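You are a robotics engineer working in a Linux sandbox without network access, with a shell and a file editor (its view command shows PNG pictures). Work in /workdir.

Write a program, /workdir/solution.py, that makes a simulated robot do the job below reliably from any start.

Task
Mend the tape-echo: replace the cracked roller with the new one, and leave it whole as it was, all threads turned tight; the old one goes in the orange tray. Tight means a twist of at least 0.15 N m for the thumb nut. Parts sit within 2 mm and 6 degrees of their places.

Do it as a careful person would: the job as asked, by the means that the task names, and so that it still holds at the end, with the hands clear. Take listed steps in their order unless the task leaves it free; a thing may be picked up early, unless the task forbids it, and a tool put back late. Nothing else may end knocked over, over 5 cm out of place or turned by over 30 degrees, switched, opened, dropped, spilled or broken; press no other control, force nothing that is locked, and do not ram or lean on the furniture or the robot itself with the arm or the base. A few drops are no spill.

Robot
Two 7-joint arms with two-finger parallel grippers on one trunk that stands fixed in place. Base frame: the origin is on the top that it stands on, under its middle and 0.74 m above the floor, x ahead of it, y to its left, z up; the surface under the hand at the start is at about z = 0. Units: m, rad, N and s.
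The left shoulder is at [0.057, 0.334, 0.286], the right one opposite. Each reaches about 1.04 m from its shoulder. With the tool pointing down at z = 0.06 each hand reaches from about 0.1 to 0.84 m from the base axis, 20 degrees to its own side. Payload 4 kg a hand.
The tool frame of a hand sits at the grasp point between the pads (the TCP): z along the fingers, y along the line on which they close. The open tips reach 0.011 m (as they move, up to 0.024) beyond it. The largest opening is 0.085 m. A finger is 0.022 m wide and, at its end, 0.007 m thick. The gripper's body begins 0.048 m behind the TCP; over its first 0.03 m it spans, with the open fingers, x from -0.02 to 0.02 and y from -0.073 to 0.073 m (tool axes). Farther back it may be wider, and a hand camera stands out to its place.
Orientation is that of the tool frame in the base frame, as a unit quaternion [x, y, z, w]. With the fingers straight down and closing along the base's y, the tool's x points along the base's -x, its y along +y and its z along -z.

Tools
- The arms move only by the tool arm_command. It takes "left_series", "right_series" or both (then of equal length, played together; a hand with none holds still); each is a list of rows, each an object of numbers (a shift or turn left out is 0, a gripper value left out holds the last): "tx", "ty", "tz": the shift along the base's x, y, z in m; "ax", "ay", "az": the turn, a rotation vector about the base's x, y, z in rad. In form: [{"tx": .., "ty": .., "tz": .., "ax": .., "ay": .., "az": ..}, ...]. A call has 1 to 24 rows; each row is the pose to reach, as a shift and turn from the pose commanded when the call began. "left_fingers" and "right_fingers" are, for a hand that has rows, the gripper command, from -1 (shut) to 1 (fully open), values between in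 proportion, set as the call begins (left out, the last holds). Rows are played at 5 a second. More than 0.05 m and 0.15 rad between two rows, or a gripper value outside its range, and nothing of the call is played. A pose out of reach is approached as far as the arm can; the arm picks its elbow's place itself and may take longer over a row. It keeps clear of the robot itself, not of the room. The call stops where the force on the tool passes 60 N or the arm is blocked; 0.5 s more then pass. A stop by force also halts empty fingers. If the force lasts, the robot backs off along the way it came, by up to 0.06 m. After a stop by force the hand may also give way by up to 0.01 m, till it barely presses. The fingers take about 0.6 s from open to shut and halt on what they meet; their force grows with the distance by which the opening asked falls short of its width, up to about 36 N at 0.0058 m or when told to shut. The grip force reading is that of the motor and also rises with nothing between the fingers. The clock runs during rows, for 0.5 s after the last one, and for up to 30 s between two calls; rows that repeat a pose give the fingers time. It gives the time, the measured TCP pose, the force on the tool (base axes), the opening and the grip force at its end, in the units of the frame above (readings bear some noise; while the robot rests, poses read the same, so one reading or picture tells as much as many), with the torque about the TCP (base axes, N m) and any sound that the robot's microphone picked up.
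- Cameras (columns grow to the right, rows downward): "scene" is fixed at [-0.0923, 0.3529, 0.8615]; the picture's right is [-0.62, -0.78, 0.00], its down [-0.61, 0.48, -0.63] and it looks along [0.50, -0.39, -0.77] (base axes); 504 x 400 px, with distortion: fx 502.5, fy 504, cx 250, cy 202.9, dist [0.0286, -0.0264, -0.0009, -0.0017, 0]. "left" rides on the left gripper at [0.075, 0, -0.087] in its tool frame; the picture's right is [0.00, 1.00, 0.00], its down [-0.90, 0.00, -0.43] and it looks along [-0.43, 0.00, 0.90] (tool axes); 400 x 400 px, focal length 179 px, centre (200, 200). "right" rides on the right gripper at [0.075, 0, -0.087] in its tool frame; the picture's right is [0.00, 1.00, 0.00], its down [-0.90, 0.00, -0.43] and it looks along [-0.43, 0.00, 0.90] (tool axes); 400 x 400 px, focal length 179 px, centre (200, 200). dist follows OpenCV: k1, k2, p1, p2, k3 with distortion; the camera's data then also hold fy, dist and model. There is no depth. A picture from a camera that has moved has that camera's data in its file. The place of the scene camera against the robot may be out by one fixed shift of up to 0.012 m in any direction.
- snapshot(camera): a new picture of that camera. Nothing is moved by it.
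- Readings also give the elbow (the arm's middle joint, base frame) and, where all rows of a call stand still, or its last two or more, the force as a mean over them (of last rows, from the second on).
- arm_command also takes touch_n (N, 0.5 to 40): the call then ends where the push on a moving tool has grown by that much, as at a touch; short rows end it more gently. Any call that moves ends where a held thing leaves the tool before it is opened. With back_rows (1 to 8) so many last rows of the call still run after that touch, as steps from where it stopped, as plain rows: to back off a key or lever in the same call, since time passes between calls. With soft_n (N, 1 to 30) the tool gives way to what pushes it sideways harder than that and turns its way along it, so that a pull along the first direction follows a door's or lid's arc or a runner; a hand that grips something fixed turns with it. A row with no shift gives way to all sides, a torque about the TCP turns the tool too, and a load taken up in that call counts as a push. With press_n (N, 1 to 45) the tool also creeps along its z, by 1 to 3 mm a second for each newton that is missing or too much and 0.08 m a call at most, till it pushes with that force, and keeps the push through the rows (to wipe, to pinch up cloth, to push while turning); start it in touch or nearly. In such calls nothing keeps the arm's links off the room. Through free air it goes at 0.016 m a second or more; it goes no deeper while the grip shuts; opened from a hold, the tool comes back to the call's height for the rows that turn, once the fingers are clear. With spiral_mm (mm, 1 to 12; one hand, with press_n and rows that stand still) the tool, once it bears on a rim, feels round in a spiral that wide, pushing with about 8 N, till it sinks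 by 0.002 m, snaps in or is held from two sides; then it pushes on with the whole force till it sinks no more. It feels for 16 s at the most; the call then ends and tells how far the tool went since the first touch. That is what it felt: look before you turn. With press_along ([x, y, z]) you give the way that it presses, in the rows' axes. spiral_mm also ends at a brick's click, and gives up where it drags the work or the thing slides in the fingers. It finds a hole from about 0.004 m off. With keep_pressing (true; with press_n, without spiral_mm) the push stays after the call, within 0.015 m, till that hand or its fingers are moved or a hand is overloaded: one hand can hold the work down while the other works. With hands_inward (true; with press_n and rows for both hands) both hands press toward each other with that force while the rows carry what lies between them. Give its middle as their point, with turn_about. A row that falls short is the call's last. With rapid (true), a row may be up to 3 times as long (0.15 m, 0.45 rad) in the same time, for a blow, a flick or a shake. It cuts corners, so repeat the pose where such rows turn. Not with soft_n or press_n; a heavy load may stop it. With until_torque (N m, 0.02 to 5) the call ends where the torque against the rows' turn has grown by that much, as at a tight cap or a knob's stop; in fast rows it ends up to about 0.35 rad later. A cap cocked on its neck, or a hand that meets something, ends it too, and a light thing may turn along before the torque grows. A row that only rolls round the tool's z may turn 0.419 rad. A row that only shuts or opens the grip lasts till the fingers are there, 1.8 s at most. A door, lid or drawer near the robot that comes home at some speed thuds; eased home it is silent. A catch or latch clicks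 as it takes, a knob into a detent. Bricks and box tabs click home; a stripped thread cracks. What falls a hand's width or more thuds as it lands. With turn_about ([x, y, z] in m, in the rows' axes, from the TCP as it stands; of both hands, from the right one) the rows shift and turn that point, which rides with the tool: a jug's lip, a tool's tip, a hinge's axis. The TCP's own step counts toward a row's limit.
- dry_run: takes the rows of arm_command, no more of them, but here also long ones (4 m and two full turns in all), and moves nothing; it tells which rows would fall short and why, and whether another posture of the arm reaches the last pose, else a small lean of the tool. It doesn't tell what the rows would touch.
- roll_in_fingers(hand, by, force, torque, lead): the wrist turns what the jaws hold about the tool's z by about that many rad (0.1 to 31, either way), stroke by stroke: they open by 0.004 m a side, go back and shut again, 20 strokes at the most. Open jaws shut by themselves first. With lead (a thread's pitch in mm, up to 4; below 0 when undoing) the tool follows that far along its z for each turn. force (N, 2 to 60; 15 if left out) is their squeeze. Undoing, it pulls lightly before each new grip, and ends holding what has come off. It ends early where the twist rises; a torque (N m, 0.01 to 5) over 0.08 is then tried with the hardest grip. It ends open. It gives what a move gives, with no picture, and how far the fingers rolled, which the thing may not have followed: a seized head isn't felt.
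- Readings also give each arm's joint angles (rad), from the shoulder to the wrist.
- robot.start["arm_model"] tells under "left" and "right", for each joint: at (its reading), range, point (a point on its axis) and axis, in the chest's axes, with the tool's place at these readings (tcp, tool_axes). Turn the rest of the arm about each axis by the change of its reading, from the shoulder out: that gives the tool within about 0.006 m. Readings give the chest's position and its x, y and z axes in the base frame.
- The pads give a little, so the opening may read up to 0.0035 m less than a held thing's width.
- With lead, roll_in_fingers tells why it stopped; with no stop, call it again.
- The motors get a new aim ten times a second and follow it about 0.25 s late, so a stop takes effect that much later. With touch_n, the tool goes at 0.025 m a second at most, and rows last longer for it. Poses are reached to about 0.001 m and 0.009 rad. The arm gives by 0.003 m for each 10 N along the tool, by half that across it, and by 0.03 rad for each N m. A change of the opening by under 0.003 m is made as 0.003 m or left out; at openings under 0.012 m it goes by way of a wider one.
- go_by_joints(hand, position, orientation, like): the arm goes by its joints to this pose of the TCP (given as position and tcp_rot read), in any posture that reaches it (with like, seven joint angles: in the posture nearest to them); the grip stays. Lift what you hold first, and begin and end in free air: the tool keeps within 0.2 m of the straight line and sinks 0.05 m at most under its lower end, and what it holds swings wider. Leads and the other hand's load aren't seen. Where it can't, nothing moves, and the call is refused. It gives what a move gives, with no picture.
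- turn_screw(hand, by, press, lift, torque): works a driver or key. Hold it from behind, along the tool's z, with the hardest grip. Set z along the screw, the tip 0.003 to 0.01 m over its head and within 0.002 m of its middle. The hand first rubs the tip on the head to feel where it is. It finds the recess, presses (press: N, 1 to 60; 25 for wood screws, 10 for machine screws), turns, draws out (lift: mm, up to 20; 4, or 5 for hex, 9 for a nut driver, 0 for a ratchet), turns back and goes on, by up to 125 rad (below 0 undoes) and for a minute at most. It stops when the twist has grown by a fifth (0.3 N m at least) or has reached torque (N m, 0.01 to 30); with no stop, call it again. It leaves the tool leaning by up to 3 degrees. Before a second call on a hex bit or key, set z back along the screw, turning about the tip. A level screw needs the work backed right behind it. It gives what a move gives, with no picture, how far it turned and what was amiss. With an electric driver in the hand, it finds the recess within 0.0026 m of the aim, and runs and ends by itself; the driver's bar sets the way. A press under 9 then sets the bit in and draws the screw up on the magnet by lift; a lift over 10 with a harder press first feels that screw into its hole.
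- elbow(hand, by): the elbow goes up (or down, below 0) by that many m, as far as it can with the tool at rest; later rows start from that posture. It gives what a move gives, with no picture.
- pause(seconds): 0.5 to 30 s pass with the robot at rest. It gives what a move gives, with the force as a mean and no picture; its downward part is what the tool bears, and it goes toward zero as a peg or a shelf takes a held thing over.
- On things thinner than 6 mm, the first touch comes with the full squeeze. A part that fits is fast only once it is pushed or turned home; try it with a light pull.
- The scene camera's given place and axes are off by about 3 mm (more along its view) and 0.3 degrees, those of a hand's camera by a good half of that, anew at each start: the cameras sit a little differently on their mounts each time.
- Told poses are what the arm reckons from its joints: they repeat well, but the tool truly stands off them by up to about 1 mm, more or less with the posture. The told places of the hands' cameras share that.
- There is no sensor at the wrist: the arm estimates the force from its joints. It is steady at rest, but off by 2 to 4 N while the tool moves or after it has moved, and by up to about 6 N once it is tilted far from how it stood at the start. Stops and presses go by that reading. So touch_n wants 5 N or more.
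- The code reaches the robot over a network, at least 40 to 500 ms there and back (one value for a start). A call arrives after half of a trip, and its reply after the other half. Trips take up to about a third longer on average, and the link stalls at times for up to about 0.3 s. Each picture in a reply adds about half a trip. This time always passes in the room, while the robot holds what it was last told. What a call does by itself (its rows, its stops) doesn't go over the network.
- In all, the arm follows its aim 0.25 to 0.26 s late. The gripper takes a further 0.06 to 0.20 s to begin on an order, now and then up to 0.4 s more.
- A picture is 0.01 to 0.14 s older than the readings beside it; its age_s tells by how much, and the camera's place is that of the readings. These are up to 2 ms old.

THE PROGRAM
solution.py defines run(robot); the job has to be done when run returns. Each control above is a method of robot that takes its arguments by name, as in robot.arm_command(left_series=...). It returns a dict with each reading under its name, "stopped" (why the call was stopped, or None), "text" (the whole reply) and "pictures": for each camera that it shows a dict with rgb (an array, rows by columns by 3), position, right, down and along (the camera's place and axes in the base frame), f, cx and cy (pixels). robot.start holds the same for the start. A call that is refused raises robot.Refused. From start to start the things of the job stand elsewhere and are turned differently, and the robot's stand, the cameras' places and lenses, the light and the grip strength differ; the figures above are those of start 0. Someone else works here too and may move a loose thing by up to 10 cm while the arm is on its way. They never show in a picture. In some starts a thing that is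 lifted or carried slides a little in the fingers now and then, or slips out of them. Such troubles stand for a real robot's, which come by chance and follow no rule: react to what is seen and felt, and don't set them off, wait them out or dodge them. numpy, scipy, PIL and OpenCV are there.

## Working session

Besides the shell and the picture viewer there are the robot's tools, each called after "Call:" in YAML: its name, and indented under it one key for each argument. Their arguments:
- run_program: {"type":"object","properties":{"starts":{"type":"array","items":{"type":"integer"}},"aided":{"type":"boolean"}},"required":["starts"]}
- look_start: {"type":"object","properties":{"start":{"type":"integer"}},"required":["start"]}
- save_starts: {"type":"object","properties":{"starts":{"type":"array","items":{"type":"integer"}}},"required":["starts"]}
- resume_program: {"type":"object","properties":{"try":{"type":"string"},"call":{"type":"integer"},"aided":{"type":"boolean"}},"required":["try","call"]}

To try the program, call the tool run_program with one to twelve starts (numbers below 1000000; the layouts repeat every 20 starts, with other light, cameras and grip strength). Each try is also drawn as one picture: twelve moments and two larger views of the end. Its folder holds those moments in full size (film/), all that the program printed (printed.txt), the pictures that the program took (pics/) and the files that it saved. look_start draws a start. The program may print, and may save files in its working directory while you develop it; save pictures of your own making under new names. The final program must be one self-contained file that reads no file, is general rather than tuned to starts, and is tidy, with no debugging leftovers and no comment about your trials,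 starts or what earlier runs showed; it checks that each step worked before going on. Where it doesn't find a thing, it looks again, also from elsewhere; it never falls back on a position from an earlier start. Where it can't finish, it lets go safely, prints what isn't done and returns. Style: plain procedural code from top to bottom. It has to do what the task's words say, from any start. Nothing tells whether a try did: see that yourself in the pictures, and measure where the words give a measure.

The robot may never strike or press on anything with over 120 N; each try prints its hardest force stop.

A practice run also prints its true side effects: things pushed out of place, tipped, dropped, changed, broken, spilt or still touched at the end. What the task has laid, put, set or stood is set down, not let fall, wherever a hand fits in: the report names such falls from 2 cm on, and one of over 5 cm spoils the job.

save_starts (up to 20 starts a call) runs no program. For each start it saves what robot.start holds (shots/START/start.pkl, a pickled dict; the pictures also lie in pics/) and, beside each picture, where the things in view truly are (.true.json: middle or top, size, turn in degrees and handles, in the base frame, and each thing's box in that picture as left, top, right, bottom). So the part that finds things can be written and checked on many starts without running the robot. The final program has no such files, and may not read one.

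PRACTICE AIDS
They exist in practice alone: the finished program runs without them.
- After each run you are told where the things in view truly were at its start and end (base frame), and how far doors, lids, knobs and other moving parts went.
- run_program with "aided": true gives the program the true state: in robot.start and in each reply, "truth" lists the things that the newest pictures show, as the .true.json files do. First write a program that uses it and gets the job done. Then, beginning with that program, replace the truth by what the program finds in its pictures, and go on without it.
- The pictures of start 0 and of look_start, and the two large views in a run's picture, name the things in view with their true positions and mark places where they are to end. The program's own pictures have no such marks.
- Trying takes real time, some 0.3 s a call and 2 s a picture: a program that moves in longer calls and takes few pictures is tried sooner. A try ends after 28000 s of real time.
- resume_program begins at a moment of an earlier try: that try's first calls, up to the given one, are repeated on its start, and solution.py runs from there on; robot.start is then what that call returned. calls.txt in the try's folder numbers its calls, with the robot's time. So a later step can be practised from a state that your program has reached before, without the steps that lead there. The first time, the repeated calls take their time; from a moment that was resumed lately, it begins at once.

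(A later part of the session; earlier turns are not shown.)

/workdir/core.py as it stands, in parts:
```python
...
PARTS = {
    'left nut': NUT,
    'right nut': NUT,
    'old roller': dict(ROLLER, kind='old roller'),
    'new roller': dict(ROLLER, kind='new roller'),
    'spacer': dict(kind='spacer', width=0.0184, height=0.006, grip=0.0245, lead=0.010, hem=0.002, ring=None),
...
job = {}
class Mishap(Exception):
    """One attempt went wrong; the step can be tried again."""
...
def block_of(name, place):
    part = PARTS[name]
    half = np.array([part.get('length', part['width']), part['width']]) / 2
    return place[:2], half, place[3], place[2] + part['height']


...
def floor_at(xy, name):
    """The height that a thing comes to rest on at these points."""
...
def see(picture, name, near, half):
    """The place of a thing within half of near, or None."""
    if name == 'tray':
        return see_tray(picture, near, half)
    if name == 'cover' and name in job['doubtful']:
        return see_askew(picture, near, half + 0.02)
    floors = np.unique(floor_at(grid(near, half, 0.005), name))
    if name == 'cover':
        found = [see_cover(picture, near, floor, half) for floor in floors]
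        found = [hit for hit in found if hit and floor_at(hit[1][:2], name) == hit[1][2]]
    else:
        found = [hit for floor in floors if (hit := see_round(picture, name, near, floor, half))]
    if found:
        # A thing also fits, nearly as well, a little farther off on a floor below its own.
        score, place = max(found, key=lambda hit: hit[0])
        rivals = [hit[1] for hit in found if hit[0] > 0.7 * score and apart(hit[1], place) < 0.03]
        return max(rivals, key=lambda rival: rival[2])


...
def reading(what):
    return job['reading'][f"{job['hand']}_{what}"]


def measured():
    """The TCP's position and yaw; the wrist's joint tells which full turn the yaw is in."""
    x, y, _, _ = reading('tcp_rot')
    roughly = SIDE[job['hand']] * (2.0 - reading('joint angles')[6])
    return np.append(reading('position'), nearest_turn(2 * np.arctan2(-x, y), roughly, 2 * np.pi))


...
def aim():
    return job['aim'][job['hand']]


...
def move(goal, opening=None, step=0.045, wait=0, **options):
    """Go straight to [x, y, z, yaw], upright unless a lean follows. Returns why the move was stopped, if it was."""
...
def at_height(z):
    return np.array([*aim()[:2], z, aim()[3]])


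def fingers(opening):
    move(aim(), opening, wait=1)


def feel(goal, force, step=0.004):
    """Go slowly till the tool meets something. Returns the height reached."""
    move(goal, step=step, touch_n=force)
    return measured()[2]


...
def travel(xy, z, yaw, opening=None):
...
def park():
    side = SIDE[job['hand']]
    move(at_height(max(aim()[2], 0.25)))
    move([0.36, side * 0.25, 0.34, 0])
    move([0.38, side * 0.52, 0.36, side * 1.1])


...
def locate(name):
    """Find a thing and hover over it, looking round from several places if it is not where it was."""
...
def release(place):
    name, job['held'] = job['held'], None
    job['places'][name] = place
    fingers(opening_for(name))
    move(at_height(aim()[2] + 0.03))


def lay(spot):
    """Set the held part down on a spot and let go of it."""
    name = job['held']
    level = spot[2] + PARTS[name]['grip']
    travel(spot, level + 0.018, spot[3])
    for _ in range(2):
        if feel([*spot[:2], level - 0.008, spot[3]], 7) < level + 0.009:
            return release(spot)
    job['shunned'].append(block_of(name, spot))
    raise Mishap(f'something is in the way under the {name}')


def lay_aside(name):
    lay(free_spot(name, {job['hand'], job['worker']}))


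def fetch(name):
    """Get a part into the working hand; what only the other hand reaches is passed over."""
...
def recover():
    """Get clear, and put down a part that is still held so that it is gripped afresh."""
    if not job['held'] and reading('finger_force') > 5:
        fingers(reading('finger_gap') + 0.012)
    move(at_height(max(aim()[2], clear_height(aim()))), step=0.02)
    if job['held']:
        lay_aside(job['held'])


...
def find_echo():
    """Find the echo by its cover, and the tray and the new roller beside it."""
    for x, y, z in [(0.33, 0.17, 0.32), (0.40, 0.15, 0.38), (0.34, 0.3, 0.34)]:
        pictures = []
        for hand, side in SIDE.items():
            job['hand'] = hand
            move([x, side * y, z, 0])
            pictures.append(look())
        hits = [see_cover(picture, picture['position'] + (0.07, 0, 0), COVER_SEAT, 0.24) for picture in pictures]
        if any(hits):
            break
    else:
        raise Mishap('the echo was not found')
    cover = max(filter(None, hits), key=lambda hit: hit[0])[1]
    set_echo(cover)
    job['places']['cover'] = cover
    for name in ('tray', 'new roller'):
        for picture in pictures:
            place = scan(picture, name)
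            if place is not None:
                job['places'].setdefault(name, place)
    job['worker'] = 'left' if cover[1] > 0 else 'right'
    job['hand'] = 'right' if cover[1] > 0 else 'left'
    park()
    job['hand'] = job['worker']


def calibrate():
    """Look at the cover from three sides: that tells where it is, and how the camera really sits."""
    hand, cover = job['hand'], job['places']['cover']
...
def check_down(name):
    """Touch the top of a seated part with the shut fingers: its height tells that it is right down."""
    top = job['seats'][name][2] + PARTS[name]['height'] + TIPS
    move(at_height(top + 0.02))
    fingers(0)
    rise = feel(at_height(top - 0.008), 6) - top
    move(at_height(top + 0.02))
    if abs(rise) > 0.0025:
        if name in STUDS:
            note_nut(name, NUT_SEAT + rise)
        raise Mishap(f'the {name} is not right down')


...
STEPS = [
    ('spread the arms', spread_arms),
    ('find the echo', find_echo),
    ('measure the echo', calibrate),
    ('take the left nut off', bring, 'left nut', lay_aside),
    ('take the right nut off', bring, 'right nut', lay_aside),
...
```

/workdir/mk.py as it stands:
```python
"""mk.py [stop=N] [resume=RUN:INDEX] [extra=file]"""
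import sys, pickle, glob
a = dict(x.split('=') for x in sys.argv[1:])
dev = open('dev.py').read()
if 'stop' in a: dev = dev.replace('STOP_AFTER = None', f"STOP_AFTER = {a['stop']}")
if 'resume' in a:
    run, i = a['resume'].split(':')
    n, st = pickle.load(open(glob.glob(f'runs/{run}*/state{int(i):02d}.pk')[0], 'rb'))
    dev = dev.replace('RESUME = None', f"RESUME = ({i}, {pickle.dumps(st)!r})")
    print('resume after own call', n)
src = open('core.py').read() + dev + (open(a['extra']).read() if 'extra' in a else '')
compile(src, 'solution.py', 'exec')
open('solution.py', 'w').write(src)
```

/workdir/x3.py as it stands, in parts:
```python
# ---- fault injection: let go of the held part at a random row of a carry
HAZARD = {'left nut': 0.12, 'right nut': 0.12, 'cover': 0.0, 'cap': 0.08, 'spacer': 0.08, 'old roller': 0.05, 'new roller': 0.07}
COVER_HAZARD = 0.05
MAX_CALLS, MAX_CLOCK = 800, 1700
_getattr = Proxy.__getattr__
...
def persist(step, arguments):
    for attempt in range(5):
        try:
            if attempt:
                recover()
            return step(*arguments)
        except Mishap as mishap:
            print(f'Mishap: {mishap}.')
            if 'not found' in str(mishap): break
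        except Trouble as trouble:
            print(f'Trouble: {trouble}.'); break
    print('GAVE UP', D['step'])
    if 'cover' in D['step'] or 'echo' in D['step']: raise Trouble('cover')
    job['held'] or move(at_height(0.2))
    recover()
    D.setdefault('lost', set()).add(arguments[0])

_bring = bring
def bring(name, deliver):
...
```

```bash
cd /workdir; cat > ed3.py <<'EOF'
s = open('core.py').read()
def rep(a, b):
    global s
    assert s.count(a) == 1, (s.count(a), a)
    s = s.replace(a, b)

rep('''def feel(goal, force, step=0.004):
    """Go slowly till the tool meets something. Returns the height reached."""
    move(goal, step=step, touch_n=force)
    return measured()[2]
''', '''def feel(goal, force, step=0.004, due_below=np.inf):
    """Go slowly till the tool meets something, and make sure of an early touch. Returns the height reached."""
    for _ in range(3):
        move(goal, step=step, touch_n=force)
        if measured()[2] < due_below:
            break
    return measured()[2]
''')
rep('''    level = spot[2] + PARTS[name]['grip']
    travel(spot, level + 0.018, spot[3])
    for _ in range(2):
        if feel([*spot[:2], level - 0.008, spot[3]], 7) < level + 0.009:
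            return release(spot)
    job['shunned'].append(block_of(name, spot))
    raise Mishap(f'something is in the way under the {name}')
''', '''    level = spot[2] + PARTS[name]['grip']
    highest = level + (0.02 if name == 'cover' else 0.009)  # it may have slid down in the fingers
    travel(spot, highest + 0.009, spot[3])
    if feel([*spot[:2], level - 0.008, spot[3]], 7, due_below=highest) > highest:
        job['shunned'].append(block_of(name, spot))
        raise Mishap(f'something is in the way under the {name}')
    release(spot)
''')
rep("    rise = feel(at_height(top - 0.008), 6) - top", "    rise = feel(at_height(top - 0.008), 7, due_below=top + 0.0025) - top")
rep('''    if name == 'cover':
        fetch(name)
        lay_aside(name)
    elif''', '''    if name == 'cover':
        place = locate(name)
        if np.hypot(*place[4:]) > 0.08 or abs(place[2] - floor_at(place[:2], name)) > 0.004:
            fetch(name)
            lay_aside(name)
    elif''')
rep('''    job['hand'] = job['worker']


def calibrate''', '''    job['hand'] = job['worker']
    calibrate()


def calibrate''')
rep("    ('measure the echo', calibrate),\n", "")
rep('''    fingers(reading('finger_gap') + 0.012)
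    move(at_height(max(aim()[2], 0.25)))
''', '''    fingers(reading('finger_gap') + 0.012)
    park()
''')
open('core.py', 'w').write(s)
EOF
python3 ed3.py; grep -n "def with_yaw" -A12 core.py | head -5; python3 mk.py; python3 mock2.py 0 | tail -3; python3 mock2.py 8 | tail -3; cat pk.py; sed -n 1,40p t18.py
```

```text
555:def with_yaw(name, place, last):
556-    """The place, with the yaw to take the thing by."""
557-    if name == 'tray':
558-        yaw = job['echo'][2]
559-    elif name == 'cover':
The echo is mended.
calls 314 clock 501.89999999999907
The echo is mended.
calls 316 clock 507.39999999999907
import pickle,glob,numpy as np
from PIL import Image, ImageDraw
def load(run,pat='*'): return [(f,)+pickle.load(open(f,'rb')) for f in sorted(glob.glob(f'runs/{run}*/s{pat}.pkl'))]
def mont(items,out,sc=2,cols=3,crop=None,rot=True):
    ims=[]
    for name,rgb in items:
        im=Image.fromarray(np.ascontiguousarray(rgb))
        if rot: im=im.rotate(180)
        if crop: im=im.crop(crop)
        im=im.resize((int(im.width*sc),int(im.height*sc)),Image.BICUBIC)
        ImageDraw.Draw(im).text((3,3),name,fill=(255,255,0)); ims.append(im)
    w=max(i.width for i in ims); h=max(i.height for i in ims)
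    W=Image.new('RGB',(w*cols,h*((len(ims)+cols-1)//cols)))
    for k,i in enumerate(ims): W.paste(i,((k%cols)*w,(k//cols)*h))
    W.save(out)
import cv2
def proj(p,X):
    d=np.asarray(X,float)-p['position']
    z=d@p['along']
    return np.stack([p['cx']+p['f']*(d@p['right'])/z, p['cy']+p.get('fy',p['f'])*(d@p['down'])/z],-1)
def rect(p,c,z,half,res,off=-0.5):
    xs=np.arange(half[0],-half[0],-res); ys=np.arange(half[1],-half[1],-res)
    X=np.stack(np.broadcast_arrays(c[0]+xs[:,None],c[1]+ys[None,:],z),-1)
    uv=(proj(p,X)+off).astype(np.float32)
    return cv2.remap(p['rgb'],uv[...,0],uv[...,1],cv2.INTER_CUBIC)
def grid(im,half,res,step=0.01):
    im=im.copy()
    for x in np.arange(-0.2,0.2,step):
        for y in np.arange(-0.2,0.2,step):
            cv2.circle(im,(int(round((half[1]-y)/res)),int(round((half[0]-x)/res))),1 if abs(x)+abs(y)>1e-6 else 3,(0,255,255),-1)
    return im
import glob, pickle, numpy as np, importlib.util, time
from scipy.optimize import least_squares
from scipy.spatial.transform import Rotation
spec = importlib.util.spec_from_file_location('c', 'core.py'); c = importlib.util.module_from_spec(spec); spec.loader.exec_module(c)
globals().update(vars(c))
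def fit_askew(picture, near, z, half):
    middle, angle, scale, match0 = fit_stripes(picture, near, z, half)
    eye = picture['position']
    pose = np.array([*(eye + (np.append(middle, z) - eye) / scale), angle, 0, 0])
    window = np.dstack([grid((0, 0), 0.063, 0.0005)[:, 96:-96], np.zeros((253, 61))])
    for blur in (0.003, 0.002, 0.0018):
        axes = lambda q: (Rotation.from_rotvec([*q[4:], 0]) * Rotation.from_rotvec([0, 0, q[3]])).as_matrix()
        points = pose[:3] + window @ axes(pose).T
        lines = standardised(light_lines(picture, points[..., :2], points[..., 2]))
        def misfit(q):
            rays, origin = (points - eye) @ axes(q), (eye - q[:3]) @ axes(q)
            on_top = origin[:2] - rays[..., :2] * origin[2] / rays[..., 2:]
            return np.append((standardised(stripes(on_top, 0, 1, blur)) - lines).ravel(), 3 * q[4:])
        fit = least_squares(misfit, pose, x_scale=[0.001] * 3 + [0.01, 0.03, 0.03], max_nfev=20)
        pose = fit.x
    return pose, 1 - np.mean(fit.fun ** 2) / 2, match0, scale
n=0
for f in sorted(glob.glob('runs/016_*/s*.pkl')):
    p,T,st=pickle.load(open(f,'rb'))
    if 'cover' not in (st['step'] or ''): continue
    for t in T or []:
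        if t['name']=='head cover' and t['tilt']<80 and in_view(p,np.array(t['centre'][:2])[None,None],t['centre'][2]+0.019).all():
            n+=1
            if t['tilt']<3 and n%4: continue
            t0=time.time()
            out=[fit_askew(p,np.array(t['centre'])+[0.01,-0.005,0],z,0.03) for z in (0.047,0.097,0.13)]
            q,m,m0,sc=max(out,key=lambda o:o[1])
            R=Rotation.from_rotvec([*q[4:],0]); ctr=q[:3]-R.apply([0,0,0.019])
            print(f[14:-4],'tilt',t['tilt'],round(np.degrees(np.hypot(*q[4:]))),'err',((ctr-t['centre'])*1000).round(0),'yaw',t['yaw']%180,round(np.degrees(q[3])%180),'m',[round(o[1],2) for o in out],'level',[(round(o[2],2),round(o[3],2)) for o in out],f'{time.time()-t0:.1f}s')
```

```bash
cd /workdir; python3 - <<'EOF'
s=open('x3.py').read()
s=s[:s.index('_bring = bring')]
s=s.replace("HAZARD = {'left nut': 0.12, 'right nut': 0.12, 'cover': 0.0,","HAZARD = {'left nut': 0.0, 'right nut': 0.0, 'cover': 0.0,").replace('COVER_HAZARD = 0.05','COVER_HAZARD = 0.085').replace('MAX_CALLS, MAX_CLOCK = 800, 1700','MAX_CALLS, MAX_CLOCK = 430, 900')
s=s.replace("            if 'not found' in str(mishap): break\n","            if 'not found' in str(mishap): break\n")
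s+='''
STEPS[:] = STEPS[:5] + [x for i in range(8) for x in ((f'cover off {i}', bring, 'cover', lay_aside), (f'cover on {i}', bring, 'cover', put_cover_on))]
_lookouts = lookouts
def lookouts(near): return _lookouts(near)[:4]
'''
open('x4.py','w').write(s)
EOF
python3 mk.py extra=x4.py
```

```text
(no output)
```

Call:
run_program:
  starts: [20,21,22,23,24,25,28,29,31,36]
  aided: true

```text
start 20: the program crashed; ended at 704 s after 446 calls; force stops 0; side effects: none; picture: runs/019_start20/film.png
truly, at the start (base frame, m): new roller middle [0.368, 0.181, 0.015], turned -14.0 degrees; head cover middle [0.263, 0.02, 0.079], turned -90.0 degrees; thumb nut middle [0.263, 0.102, 0.105], turned -90.0 degrees; thumb nut middle [0.263, -0.062, 0.105], turned -90.0 degrees; orange tray top [0.37, -0.205, 0.013], turned -90.0 degrees; leaflet middle [0.554, -0.048, 0.133], turned -88.0 degrees; echo blend knob middle [0.334, -0.05, 0.067], turned to 0.0 degrees (shut -135.0, open 135.0); scrap tray middle [0.37, -0.205, 0.021], turned -90.0 degrees; echo repeats knob middle [0.334, 0.09, 0.067], turned to 0.0 degrees (shut -135.0, open 135.0); echo speed knob middle [0.334, 0.02, 0.067], turned to 0.0 degrees (shut -135.0, open 135.0); drum tension gauge middle [0.81, 0.21, 0.112], turned -90.0 degrees; tape echo middle [0.275, 0.02, 0.06], turned -90.0 degrees; drum key middle [0.779, 0.349, 0.066], turned -70.0 degrees; green parts board middle [0.285, 0.02, 0.005], turned -90.0 degrees
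truly, at the end (base frame, m): new roller middle [0.368, 0.181, 0.015], turned -14.0 degrees; brass spacer middle [0.256, -0.025, 0.079], turned -90.0 degrees; head cover middle [0.267, -0.231, 0.028], turned -90.0 degrees; spindle cap middle [0.255, -0.025, 0.087], turned -90.0 degrees; thumb nut middle [0.208, 0.101, 0.066], turned -69.0 degrees; thumb nut middle [0.207, -0.06, 0.066], turned -66.0 degrees; cracked roller middle [0.256, -0.025, 0.07], turned -90.0 degrees; orange tray top [0.367, -0.203, 0.013], turned -85.0 degrees; scrap tray middle [0.367, -0.203, 0.021], turned -85.0 degrees; echo blend knob middle [0.334, -0.05, 0.067], turned to -0.0 degrees (shut -135.0, open 135.0); tape echo middle [0.274, 0.02, 0.06], turned -90.0 degrees; echo speed knob middle [0.333, 0.02, 0.067], turned to -0.0 degrees (shut -135.0, open 135.0); green parts board middle [0.285, 0.02, 0.005], turned -90.0 degrees; echo repeats knob middle [0.333, 0.09, 0.067], turned to -0.0 degrees (shut -135.0, open 135.0); leaflet middle [0.554, -0.048, 0.133], turned -88.0 degrees
truly, parts that move: echo blend knob turns from -135 (shut) to 135 (open) degrees: 0 at the start, 0 to 0 on the way, -0 at the end; echo repeats knob turns from -135 (shut) to 135 (open) degrees: 0 at the start, 0 to 0 on the way, -0 at the end; echo speed knob turns from -135 (shut) to 135 (open) degrees: 0 at the start, 0 to 0 on the way, -0 at the end
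Mishap: the cover slipped out of the fingers.
Mishap: the cover slipped out of the fingers.
Mishap: the cover slipped out of the fingers.
Mishap: the cover slipped out of the fingers.
Mishap: the cover slipped out of the fingers.
Mishap: the cover slipped out of the fingers.
Mishap: the cover slipped out of the fingers.
Mishap: the cover slipped out of the fingers.
Mishap: the cover slipped out of the fingers.
Mishap: the hand met something on its way down.
budget

start 21: the program crashed; ended at 727 s after 440 calls; force stops 0; side effects: none; picture: runs/019_start21/film.png
truly, at the start (base frame, m): new roller middle [0.404, 0.07, 0.015], turned -63.0 degrees; head cover middle [0.263, -0.03, 0.079], turned -90.0 degrees; thumb nut middle [0.263, 0.052, 0.105], turned -90.0 degrees; thumb nut middle [0.263, -0.112, 0.105], turned -90.0 degrees; orange tray top [0.37, -0.255, 0.013], turned -90.0 degrees; echo repeats knob middle [0.334, 0.04, 0.067], turned to 0.0 degrees (shut -135.0, open 135.0); leaflet middle [0.562, -0.04, 0.133], turned -92.0 degrees; echo speed knob middle [0.334, -0.03, 0.067], turned to 0.0 degrees (shut -135.0, open 135.0); echo blend knob middle [0.334, -0.1, 0.067], turned to 0.0 degrees (shut -135.0, open 135.0); scrap tray middle [0.37, -0.255, 0.021], turned -90.0 degrees; tape echo middle [0.275, -0.03, 0.06], turned -90.0 degrees; green parts board middle [0.285, -0.03, 0.005], turned -90.0 degrees; drum tension gauge middle [0.81, 0.16, 0.112], turned -90.0 degrees; drum key middle [0.779, 0.299, 0.066], turned -70.0 degrees
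truly, at the end (base frame, m): new roller middle [0.404, 0.07, 0.015], turned -63.0 degrees; head cover middle [0.263, -0.029, 0.079], turned -90.0 degrees; thumb nut middle [0.207, 0.05, 0.066], turned -83.0 degrees; thumb nut middle [0.207, -0.115, 0.066], turned -86.0 degrees; orange tray top [0.37, -0.255, 0.013], turned -90.0 degrees; echo speed knob middle [0.333, -0.03, 0.067], turned to 0.0 degrees (shut -135.0, open 135.0); tape echo middle [0.274, -0.03, 0.06], turned -90.0 degrees; echo repeats knob middle [0.333, 0.04, 0.067], turned to 0.0 degrees (shut -135.0, open 135.0); echo blend knob middle [0.333, -0.1, 0.067], turned to 0.0 degrees (shut -135.0, open 135.0); green parts board middle [0.285, -0.03, 0.005], turned -90.0 degrees; scrap tray middle [0.37, -0.255, 0.021], turned -90.0 degrees; leaflet middle [0.562, -0.04, 0.133], turned -92.0 degrees
truly, parts that move: echo repeats knob turns from -135 (shut) to 135 (open) degrees: 0 at the start, 0 to 0 on the way, 0 at the end; echo speed knob turns from -135 (shut) to 135 (open) degrees: 0 at the start, 0 to 0 on the way, 0 at the end; echo blend knob turns from -135 (shut) to 135 (open) degrees: 0 at the start, 0 to 0 on the way, 0 at the end
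Mishap: the cover slipped out of the fingers.
Mishap: the cover slipped out of the fingers.
Mishap: the cover slipped out of the fingers.
Mishap: the cover slipped out of the fingers.
Mishap: the arm did not get there (stopped in row 1 (right hand): the held thing left the tool; the commanded pose is now the measured one).
Mishap: the cover slipped out of the fingers.
Mishap: the cover slipped out of the fingers.
budget

start 22: the program crashed; ended at 752 s after 442 calls; force stops 0; side effects: echo cover is still touched; picture: runs/019_start22/film.png
truly, at the start (base frame, m): new roller middle [0.397, 0.255, 0.015], turned 176.0 degrees; head cover middle [0.263, 0.12, 0.079], turned -90.0 degrees; thumb nut middle [0.263, 0.202, 0.105], turned -90.0 degrees; thumb nut middle [0.263, 0.038, 0.105], turned -90.0 degrees; orange tray top [0.37, -0.105, 0.013], turned -90.0 degrees; echo blend knob middle [0.334, 0.05, 0.067], turned to 0.0 degrees (shut -135.0, open 135.0); echo repeats knob middle [0.334, 0.19, 0.067], turned to 0.0 degrees (shut -135.0, open 135.0); echo speed knob middle [0.334, 0.12, 0.067], turned to 0.0 degrees (shut -135.0, open 135.0); leaflet middle [0.547, 0.132, 0.133], turned -90.0 degrees; scrap tray middle [0.37, -0.105, 0.021], turned -90.0 degrees; tape echo middle [0.275, 0.12, 0.06], turned -90.0 degrees; green parts board middle [0.285, 0.12, 0.005], turned -90.0 degrees
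truly, at the end (base frame, m): new roller middle [0.397, 0.255, 0.015], turned 176.0 degrees; head cover middle [0.263, 0.118, 0.094], turned -90.0 degrees; thumb nut middle [0.208, 0.059, 0.066], turned -69.0 degrees; thumb nut middle [0.208, 0.01, 0.066], turned -64.0 degrees; orange tray top [0.37, -0.105, 0.013], turned -90.0 degrees; tape echo middle [0.274, 0.12, 0.06], turned -90.0 degrees; echo blend knob middle [0.333, 0.049, 0.067], turned to -0.0 degrees (shut -135.0, open 135.0); green parts board middle [0.285, 0.12, 0.005], turned -90.0 degrees; echo repeats knob middle [0.334, 0.189, 0.067], turned to -0.0 degrees (shut -135.0, open 135.0); scrap tray middle [0.37, -0.105, 0.021], turned -90.0 degrees; leaflet middle [0.547, 0.132, 0.133], turned -90.0 degrees
truly, parts that move: echo blend knob turns from -135 (shut) to 135 (open) degrees: 0 at the start, 0 to 0 on the way, -0 at the end; echo repeats knob turns from -135 (shut) to 135 (open) degrees: 0 at the start, 0 to 0 on the way, -0 at the end; echo speed knob turns from -135 (shut) to 135 (open) degrees: 0 at the start, 0 to 0 on the way, -0 at the end
Mishap: the cover slipped out of the fingers.
Mishap: the cover slipped out of the fingers.
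Mishap: the fingers missed the cover.
Mishap: the cover slipped out of the fingers.
Mishap: the cover slipped out of the fingers.
Mishap: the cover slipped out of the fingers.
Mishap: the cover slipped out of the fingers.
budget

start 23: the program crashed; ended at 663 s after 444 calls; force stops 0; side effects: none; picture: runs/019_start23/film.png
truly, at the start (base frame, m): new roller middle [0.344, 0.244, 0.015], turned -5.0 degrees; head cover middle [0.263, 0.07, 0.079], turned -90.0 degrees; thumb nut middle [0.263, 0.152, 0.105], turned -90.0 degrees; thumb nut middle [0.263, -0.012, 0.105], turned -90.0 degrees; orange tray top [0.37, -0.155, 0.013], turned -90.0 degrees; leaflet middle [0.56, 0.044, 0.133], turned -88.0 degrees; echo repeats knob middle [0.334, 0.14, 0.067], turned to 0.0 degrees (shut -135.0, open 135.0); echo speed knob middle [0.334, 0.07, 0.067], turned to 0.0 degrees (shut -135.0, open 135.0); echo blend knob middle [0.334, 0.0, 0.067], turned to 0.0 degrees (shut -135.0, open 135.0); scrap tray middle [0.37, -0.155, 0.021], turned -90.0 degrees; tape echo middle [0.275, 0.07, 0.06], turned -90.0 degrees; green parts board middle [0.285, 0.07, 0.005], turned -90.0 degrees
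truly, at the end (base frame, m): new roller middle [0.344, 0.244, 0.015], turned -5.0 degrees; brass spacer middle [0.255, 0.025, 0.079], turned -90.0 degrees; head cover middle [0.265, -0.181, 0.028], turned -90.0 degrees; spindle cap middle [0.255, 0.025, 0.087], turned -90.0 degrees; thumb nut middle [0.209, 0.13, 0.066], turned -73.0 degrees; thumb nut middle [0.208, -0.011, 0.066], turned -66.0 degrees; cracked roller middle [0.255, 0.025, 0.07], turned -90.0 degrees; orange tray top [0.37, -0.155, 0.013], turned -90.0 degrees; scrap tray middle [0.37, -0.155, 0.021], turned -90.0 degrees; echo blend knob middle [0.333, 0.0, 0.067], turned to 0.0 degrees (shut -135.0, open 135.0); tape echo middle [0.274, 0.07, 0.06], turned -90.0 degrees; echo speed knob middle [0.333, 0.07, 0.067], turned to 0.0 degrees (shut -135.0, open 135.0); green parts board middle [0.285, 0.07, 0.005], turned -90.0 degrees; echo repeats knob middle [0.333, 0.14, 0.067], turned to 0.0 degrees (shut -135.0, open 135.0); leaflet middle [0.56, 0.044, 0.133], turned -88.0 degrees
truly, parts that move: echo repeats knob turns from -135 (shut) to 135 (open) degrees: 0 at the start, 0 to 0 on the way, 0 at the end; echo speed knob turns from -135 (shut) to 135 (open) degrees: 0 at the start, 0 to 0 on the way, 0 at the end; echo blend knob turns from -135 (shut) to 135 (open) degrees: 0 at the start, 0 to 0 on the way, 0 at the end
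Mishap: the cover slipped out of the fingers.
Mishap: the cover slipped out of the fingers.
Mishap: the cover slipped out of the fingers.
Mishap: the cover slipped out of the fingers.
Mishap: the cover slipped out of the fingers.
Mishap: the cover slipped out of the fingers.
Mishap: the cover slipped out of the fingers.
Mishap: the cover slipped out of the fingers.
budget

start 24: the program crashed; ended at 804 s after 448 calls; force stops 0; side effects: none; picture: runs/019_start24/film.png
truly, at the start (base frame, m): new roller middle [0.462, 0.171, 0.015], turned 36.0 degrees; head cover middle [0.313, 0.07, 0.079], turned -90.0 degrees; thumb nut middle [0.313, 0.152, 0.105], turned -90.0 degrees; thumb nut middle [0.313, -0.012, 0.105], turned -90.0 degrees; orange tray top [0.42, -0.155, 0.013], turned -90.0 degrees; echo repeats knob middle [0.384, 0.14, 0.067], turned to 0.0 degrees (shut -135.0, open 135.0); echo blend knob middle [0.384, 0.0, 0.067], turned to 0.0 degrees (shut -135.0, open 135.0); echo speed knob middle [0.384, 0.07, 0.067], turned to 0.0 degrees (shut -135.0, open 135.0); scrap tray middle [0.42, -0.155, 0.021], turned -90.0 degrees; leaflet middle [0.597, 0.04, 0.133], turned -89.0 degrees; tape echo middle [0.325, 0.07, 0.06], turned -90.0 degrees; green parts board middle [0.335, 0.07, 0.005], turned -90.0 degrees
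truly, at the end (base frame, m): new roller middle [0.462, 0.171, 0.015], turned 36.0 degrees; head cover middle [0.312, 0.069, 0.079], turned -90.0 degrees; thumb nut middle [0.259, 0.15, 0.066], turned -57.0 degrees; thumb nut middle [0.258, -0.011, 0.066], turned -73.0 degrees; tape echo middle [0.324, 0.07, 0.06], turned -90.0 degrees; echo speed knob middle [0.383, 0.07, 0.067], turned to 0.0 degrees (shut -135.0, open 135.0); green parts board middle [0.335, 0.07, 0.005], turned -90.0 degrees; echo blend knob middle [0.383, 0.0, 0.067], turned to 0.0 degrees (shut -135.0, open 135.0); echo repeats knob middle [0.383, 0.14, 0.067], turned to 0.0 degrees (shut -135.0, open 135.0); scrap tray middle [0.42, -0.155, 0.021], turned -90.0 degrees; leaflet middle [0.597, 0.04, 0.133], turned -89.0 degrees
truly, parts that move: echo repeats knob turns from -135 (shut) to 135 (open) degrees: 0 at the start, 0 to 0 on the way, 0 at the end; echo blend knob turns from -135 (shut) to 135 (open) degrees: 0 at the start, 0 to 0 on the way, 0 at the end; echo speed knob turns from -135 (shut) to 135 (open) degrees: 0 at the start, 0 to 0 on the way, 0 at the end
Mishap: the cover slipped out of the fingers.
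Mishap: the cover slipped out of the fingers.
Mishap: the cover slipped out of the fingers.
Mishap: the cover slipped out of the fingers.
Mishap: the cover slipped out of the fingers.
Mishap: the cover slipped out of the fingers.
Mishap: the cover slipped out of the fingers.
Mishap: the cover slipped out of the fingers.
Mishap: the cover slipped out of the fingers.
budget

start 25: the program crashed; ended at 773 s after 448 calls; force stops 0; side effects: none; picture: runs/019_start25/film.png
truly, at the start (base frame, m): new roller middle [0.396, 0.198, 0.015], turned 121.0 degrees; head cover middle [0.263, 0.02, 0.079], turned -90.0 degrees; thumb nut middle [0.263, 0.102, 0.105], turned -90.0 degrees; thumb nut middle [0.263, -0.062, 0.105], turned -90.0 degrees; orange tray top [0.37, -0.205, 0.013], turned -90.0 degrees; echo blend knob middle [0.334, -0.05, 0.067], turned to 0.0 degrees (shut -135.0, open 135.0); leaflet middle [0.554, 0.01, 0.133], turned -90.0 degrees; echo speed knob middle [0.334, 0.02, 0.067], turned to 0.0 degrees (shut -135.0, open 135.0); scrap tray middle [0.37, -0.205, 0.021], turned -90.0 degrees; echo repeats knob middle [0.334, 0.09, 0.067], turned to 0.0 degrees (shut -135.0, open 135.0); tape echo middle [0.275, 0.02, 0.06], turned -90.0 degrees; green parts board middle [0.285, 0.02, 0.005], turned -90.0 degrees; drum key middle [0.779, 0.349, 0.066], turned -70.0 degrees; drum tension gauge middle [0.81, 0.21, 0.112], turned -90.0 degrees
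truly, at the end (base frame, m): new roller middle [0.396, 0.198, 0.015], turned 121.0 degrees; head cover middle [0.262, 0.019, 0.079], turned -90.0 degrees; thumb nut middle [0.208, 0.1, 0.066], turned -71.0 degrees; thumb nut middle [0.207, -0.06, 0.066], turned -73.0 degrees; echo speed knob middle [0.333, 0.02, 0.067], turned to 0.0 degrees (shut -135.0, open 135.0); tape echo middle [0.274, 0.02, 0.06], turned -90.0 degrees; echo blend knob middle [0.333, -0.05, 0.067], turned to 0.0 degrees (shut -135.0, open 135.0); echo repeats knob middle [0.333, 0.09, 0.067], turned to 0.0 degrees (shut -135.0, open 135.0); green parts board middle [0.285, 0.02, 0.005], turned -90.0 degrees; scrap tray middle [0.37, -0.205, 0.021], turned -90.0 degrees; leaflet middle [0.554, 0.01, 0.133], turned -90.0 degrees
truly, parts that move: echo blend knob turns from -135 (shut) to 135 (open) degrees: 0 at the start, 0 to 0 on the way, 0 at the end; echo speed knob turns from -135 (shut) to 135 (open) degrees: 0 at the start, 0 to 0 on the way, 0 at the end; echo repeats knob turns from -135 (shut) to 135 (open) degrees: 0 at the start, 0 to 0 on the way, 0 at the end
Mishap: the cover slipped out of the fingers.
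Mishap: the cover slipped out of the fingers.
Mishap: the cover slipped out of the fingers.
Mishap: the cover slipped out of the fingers.
Mishap: the cover slipped out of the fingers.
Mishap: the cover slipped out of the fingers.
Mishap: the cover slipped out of the fingers.
Mishap: the cover slipped out of the fingers.
Mishap: the cover slipped out of the fingers.
budget

start 28: the program crashed; ended at 659 s after 442 calls; force stops 0; side effects: none; picture: runs/019_start28/film.png
truly, at the start (base frame, m): new roller middle [0.414, 0.06, 0.015], turned -91.0 degrees; head cover middle [0.263, -0.08, 0.079], turned -90.0 degrees; thumb nut middle [0.263, 0.002, 0.105], turned -90.0 degrees; thumb nut middle [0.263, -0.162, 0.105], turned -90.0 degrees; orange tray top [0.37, -0.305, 0.013], turned -90.0 degrees; echo blend knob middle [0.334, -0.15, 0.067], turned to 0.0 degrees (shut -135.0, open 135.0); echo repeats knob middle [0.334, -0.01, 0.067], turned to 0.0 degrees (shut -135.0, open 135.0); leaflet middle [0.553, -0.104, 0.133], turned -88.0 degrees; echo speed knob middle [0.334, -0.08, 0.067], turned to 0.0 degrees (shut -135.0, open 135.0); tape echo middle [0.275, -0.08, 0.06], turned -90.0 degrees; scrap tray middle [0.37, -0.305, 0.021], turned -90.0 degrees; green parts board middle [0.285, -0.08, 0.005], turned -90.0 degrees
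truly, at the end (base frame, m): new roller middle [0.414, 0.06, 0.015], turned -91.0 degrees; brass spacer middle [0.256, -0.125, 0.079], turned -90.0 degrees; head cover middle [0.264, 0.153, 0.028], turned -88.0 degrees; spindle cap middle [0.256, -0.125, 0.087], turned -90.0 degrees; thumb nut middle [0.207, 0.0, 0.066], turned -80.0 degrees; cracked roller middle [0.256, -0.125, 0.07], turned -90.0 degrees; orange tray top [0.37, -0.305, 0.013], turned -90.0 degrees; echo repeats knob middle [0.334, -0.01, 0.067], turned to 0.0 degrees (shut -135.0, open 135.0); tape echo middle [0.275, -0.08, 0.06], turned -90.0 degrees; green parts board middle [0.285, -0.08, 0.005], turned -90.0 degrees; echo speed knob middle [0.334, -0.08, 0.067], turned to 0.0 degrees (shut -135.0, open 135.0); echo blend knob middle [0.334, -0.15, 0.067], turned to -0.0 degrees (shut -135.0, open 135.0); leaflet middle [0.553, -0.104, 0.133], turned -88.0 degrees; label feeder middle [0.106, 0.59, 0.038], turned -90.0 degrees
truly, parts that move: echo blend knob turns from -135 (shut) to 135 (open) degrees: 0 at the start, 0 to 0 on the way, -0 at the end; echo repeats knob turns from -135 (shut) to 135 (open) degrees: 0 at the start, 0 to 0 on the way, 0 at the end; echo speed knob turns from -135 (shut) to 135 (open) degrees: 0 at the start, 0 to 0 on the way, 0 at the end
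Mishap: the cover slipped out of the fingers.
Mishap: the cover slipped out of the fingers.
Mishap: the cover slipped out of the fingers.
Mishap: the cover slipped out of the fingers.
Mishap: the cover slipped out of the fingers.
Mishap: the cover slipped out of the fingers.
budget

start 29: the program crashed; ended at 734 s after 444 calls; force stops 0; side effects: none; picture: runs/019_start29/film.png
truly, at the start (base frame, m): new roller middle [0.389, 0.229, 0.015], turned 12.0 degrees; head cover middle [0.263, 0.02, 0.079], turned -90.0 degrees; thumb nut middle [0.263, 0.102, 0.105], turned -90.0 degrees; thumb nut middle [0.263, -0.062, 0.105], turned -90.0 degrees; orange tray top [0.37, -0.205, 0.013], turned -90.0 degrees; echo blend knob middle [0.334, -0.05, 0.067], turned to 0.0 degrees (shut -135.0, open 135.0); echo speed knob middle [0.334, 0.02, 0.067], turned to 0.0 degrees (shut -135.0, open 135.0); echo repeats knob middle [0.334, 0.09, 0.067], turned to 0.0 degrees (shut -135.0, open 135.0); tape echo middle [0.275, 0.02, 0.06], turned -90.0 degrees; leaflet middle [0.545, 0.055, 0.133], turned -90.0 degrees; scrap tray middle [0.37, -0.205, 0.021], turned -90.0 degrees; green parts board middle [0.285, 0.02, 0.005], turned -90.0 degrees
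truly, at the end (base frame, m): new roller middle [0.389, 0.229, 0.015], turned 12.0 degrees; brass spacer middle [0.256, -0.025, 0.079], turned -90.0 degrees; head cover middle [0.264, -0.179, 0.057], turned -90.0 degrees; spindle cap middle [0.256, -0.025, 0.087], turned -90.0 degrees; thumb nut middle [0.208, 0.1, 0.066], turned -72.0 degrees; thumb nut middle [0.208, -0.06, 0.066], turned -67.0 degrees; cracked roller middle [0.256, -0.025, 0.07], turned -90.0 degrees; orange tray top [0.37, -0.205, 0.013], turned -90.0 degrees; scrap tray middle [0.37, -0.205, 0.021], turned -90.0 degrees; echo blend knob middle [0.334, -0.05, 0.067], turned to 0.0 degrees (shut -135.0, open 135.0); echo speed knob middle [0.333, 0.02, 0.067], turned to 0.0 degrees (shut -135.0, open 135.0); tape echo middle [0.274, 0.02, 0.06], turned -90.0 degrees; green parts board middle [0.285, 0.02, 0.005], turned -90.0 degrees; echo repeats knob middle [0.333, 0.09, 0.067], turned to 0.0 degrees (shut -135.0, open 135.0); leaflet middle [0.545, 0.055, 0.133], turned -90.0 degrees
truly, parts that move: echo blend knob turns from -135 (shut) to 135 (open) degrees: 0 at the start, 0 to 0 on the way, 0 at the end; echo speed knob turns from -135 (shut) to 135 (open) degrees: 0 at the start, 0 to 0 on the way, 0 at the end; echo repeats knob turns from -135 (shut) to 135 (open) degrees: 0 at the start, 0 to 0 on the way, 0 at the end
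Mishap: the cover slipped out of the fingers.
Mishap: the cover slipped out of the fingers.
Mishap: the cover slipped out of the fingers.
Mishap: the cover slipped out of the fingers.
Mishap: the cover slipped out of the fingers.
Mishap: the cover slipped out of the fingers.
Mishap: the cover slipped out of the fingers.
budget

start 31: the program ran to its end; ended at 277 s after 107 calls; force stops 0; side effects: none; picture: runs/019_start31/film.png
truly, at the start (base frame, m): new roller middle [0.461, 0.033, 0.015], turned -145.0 degrees; head cover middle [0.313, -0.08, 0.079], turned -90.0 degrees; thumb nut middle [0.313, 0.002, 0.105], turned -90.0 degrees; thumb nut middle [0.313, -0.162, 0.105], turned -90.0 degrees; orange tray top [0.42, -0.305, 0.013], turned -90.0 degrees; leaflet middle [0.615, -0.038, 0.133], turned -90.0 degrees; echo blend knob middle [0.384, -0.15, 0.067], turned to 0.0 degrees (shut -135.0, open 135.0); scrap tray middle [0.42, -0.305, 0.021], turned -90.0 degrees; echo repeats knob middle [0.384, -0.01, 0.067], turned to 0.0 degrees (shut -135.0, open 135.0); echo speed knob middle [0.384, -0.08, 0.067], turned to 0.0 degrees (shut -135.0, open 135.0); tape echo middle [0.325, -0.08, 0.06], turned -90.0 degrees; drum tension gauge middle [0.86, 0.11, 0.112], turned -90.0 degrees; green parts board middle [0.335, -0.08, 0.005], turned -90.0 degrees
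truly, at the end (base frame, m): new roller middle [0.461, 0.033, 0.015], turned -145.0 degrees; brass spacer middle [0.305, -0.125, 0.079], turned -90.0 degrees; head cover middle [0.365, 0.098, 0.07], turned -109.0 degrees; spindle cap middle [0.305, -0.125, 0.087], turned -90.0 degrees; thumb nut middle [0.257, 0.0, 0.066], turned -85.0 degrees; thumb nut middle [0.257, -0.16, 0.066], turned -85.0 degrees; cracked roller middle [0.305, -0.125, 0.07], turned -90.0 degrees; orange tray top [0.42, -0.305, 0.013], turned -90.0 degrees; label feeder middle [0.156, 0.59, 0.038], turned -90.0 degrees; scrap tray middle [0.42, -0.305, 0.021], turned -90.0 degrees
truly, parts that move: echo blend knob turns from -135 (shut) to 135 (open) degrees: 0 at the start, 0 to 0 on the way, -0 at the end; echo repeats knob turns from -135 (shut) to 135 (open) degrees: 0 at the start, 0 to 0 on the way, -0 at the end; echo speed knob turns from -135 (shut) to 135 (open) degrees: 0 at the start, 0 to 0 on the way, -0 at the end
Mishap: the cover slipped out of the fingers.
Mishap: the cover was not found.
GAVE UP cover off 0
Stopped: cover. Not done: cover off 0, cover on 0, cover off 1, cover on 1, cover off 2, cover on 2, cover off 3, cover on 3, cover off 4, cover on 4, cover off 5, cover on 5, cover off 6, cover on 6, cover off 7, cover on 7.
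calls 105 clock 276.6

start 36: the program ran to its end; ended at 580 s after 336 calls; force stops 0; side effects: none; picture: runs/019_start36/film.png
truly, at the start (base frame, m): new roller middle [0.47, 0.164, 0.015], turned 60.0 degrees; head cover middle [0.313, -0.03, 0.079], turned -90.0 degrees; thumb nut middle [0.313, 0.052, 0.105], turned -90.0 degrees; thumb nut middle [0.313, -0.112, 0.105], turned -90.0 degrees; orange tray top [0.42, -0.255, 0.013], turned -90.0 degrees; echo repeats knob middle [0.384, 0.04, 0.067], turned to 0.0 degrees (shut -135.0, open 135.0); echo speed knob middle [0.384, -0.03, 0.067], turned to 0.0 degrees (shut -135.0, open 135.0); scrap tray middle [0.42, -0.255, 0.021], turned -90.0 degrees; leaflet middle [0.609, -0.044, 0.133], turned -89.0 degrees; echo blend knob middle [0.384, -0.1, 0.067], turned to 0.0 degrees (shut -135.0, open 135.0); tape echo middle [0.325, -0.03, 0.06], turned -90.0 degrees; green parts board middle [0.335, -0.03, 0.005], turned -90.0 degrees
truly, at the end (base frame, m): new roller middle [0.47, 0.164, 0.015], turned 60.0 degrees; head cover middle [0.318, 0.131, 0.066], turned -89.0 degrees; thumb nut middle [0.258, 0.049, 0.066], turned -82.0 degrees; thumb nut middle [0.258, -0.111, 0.066], turned -81.0 degrees; orange tray top [0.419, -0.255, 0.013], turned -90.0 degrees; label feeder middle [0.156, 0.64, 0.038], turned -90.0 degrees; scrap tray middle [0.419, -0.255, 0.021], turned -90.0 degrees
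truly, parts that move: echo repeats knob turns from -135 (shut) to 135 (open) degrees: 0 at the start, 0 to 0 on the way, -0 at the end; echo speed knob turns from -135 (shut) to 135 (open) degrees: 0 at the start, 0 to 0 on the way, -0 at the end; echo blend knob turns from -135 (shut) to 135 (open) degrees: 0 at the start, 0 to 0 on the way, -0 at the end
Mishap: the cover slipped out of the fingers.
Mishap: the cover slipped out of the fingers.
Mishap: the cover slipped out of the fingers.
Mishap: the cover slipped out of the fingers.
Mishap: the cover slipped out of the fingers.
Mishap: the fingers missed the cover.
Mishap: the fingers missed the cover.
Mishap: the fingers missed the cover.
Mishap: the fingers missed the cover.
GAVE UP cover on 2
Stopped: cover. Not done: cover on 2, cover off 3, cover on 3, cover off 4, cover on 4, cover off 5, cover on 5, cover off 6, cover on 6, cover off 7, cover on 7.
calls 326 clock 579.8
```

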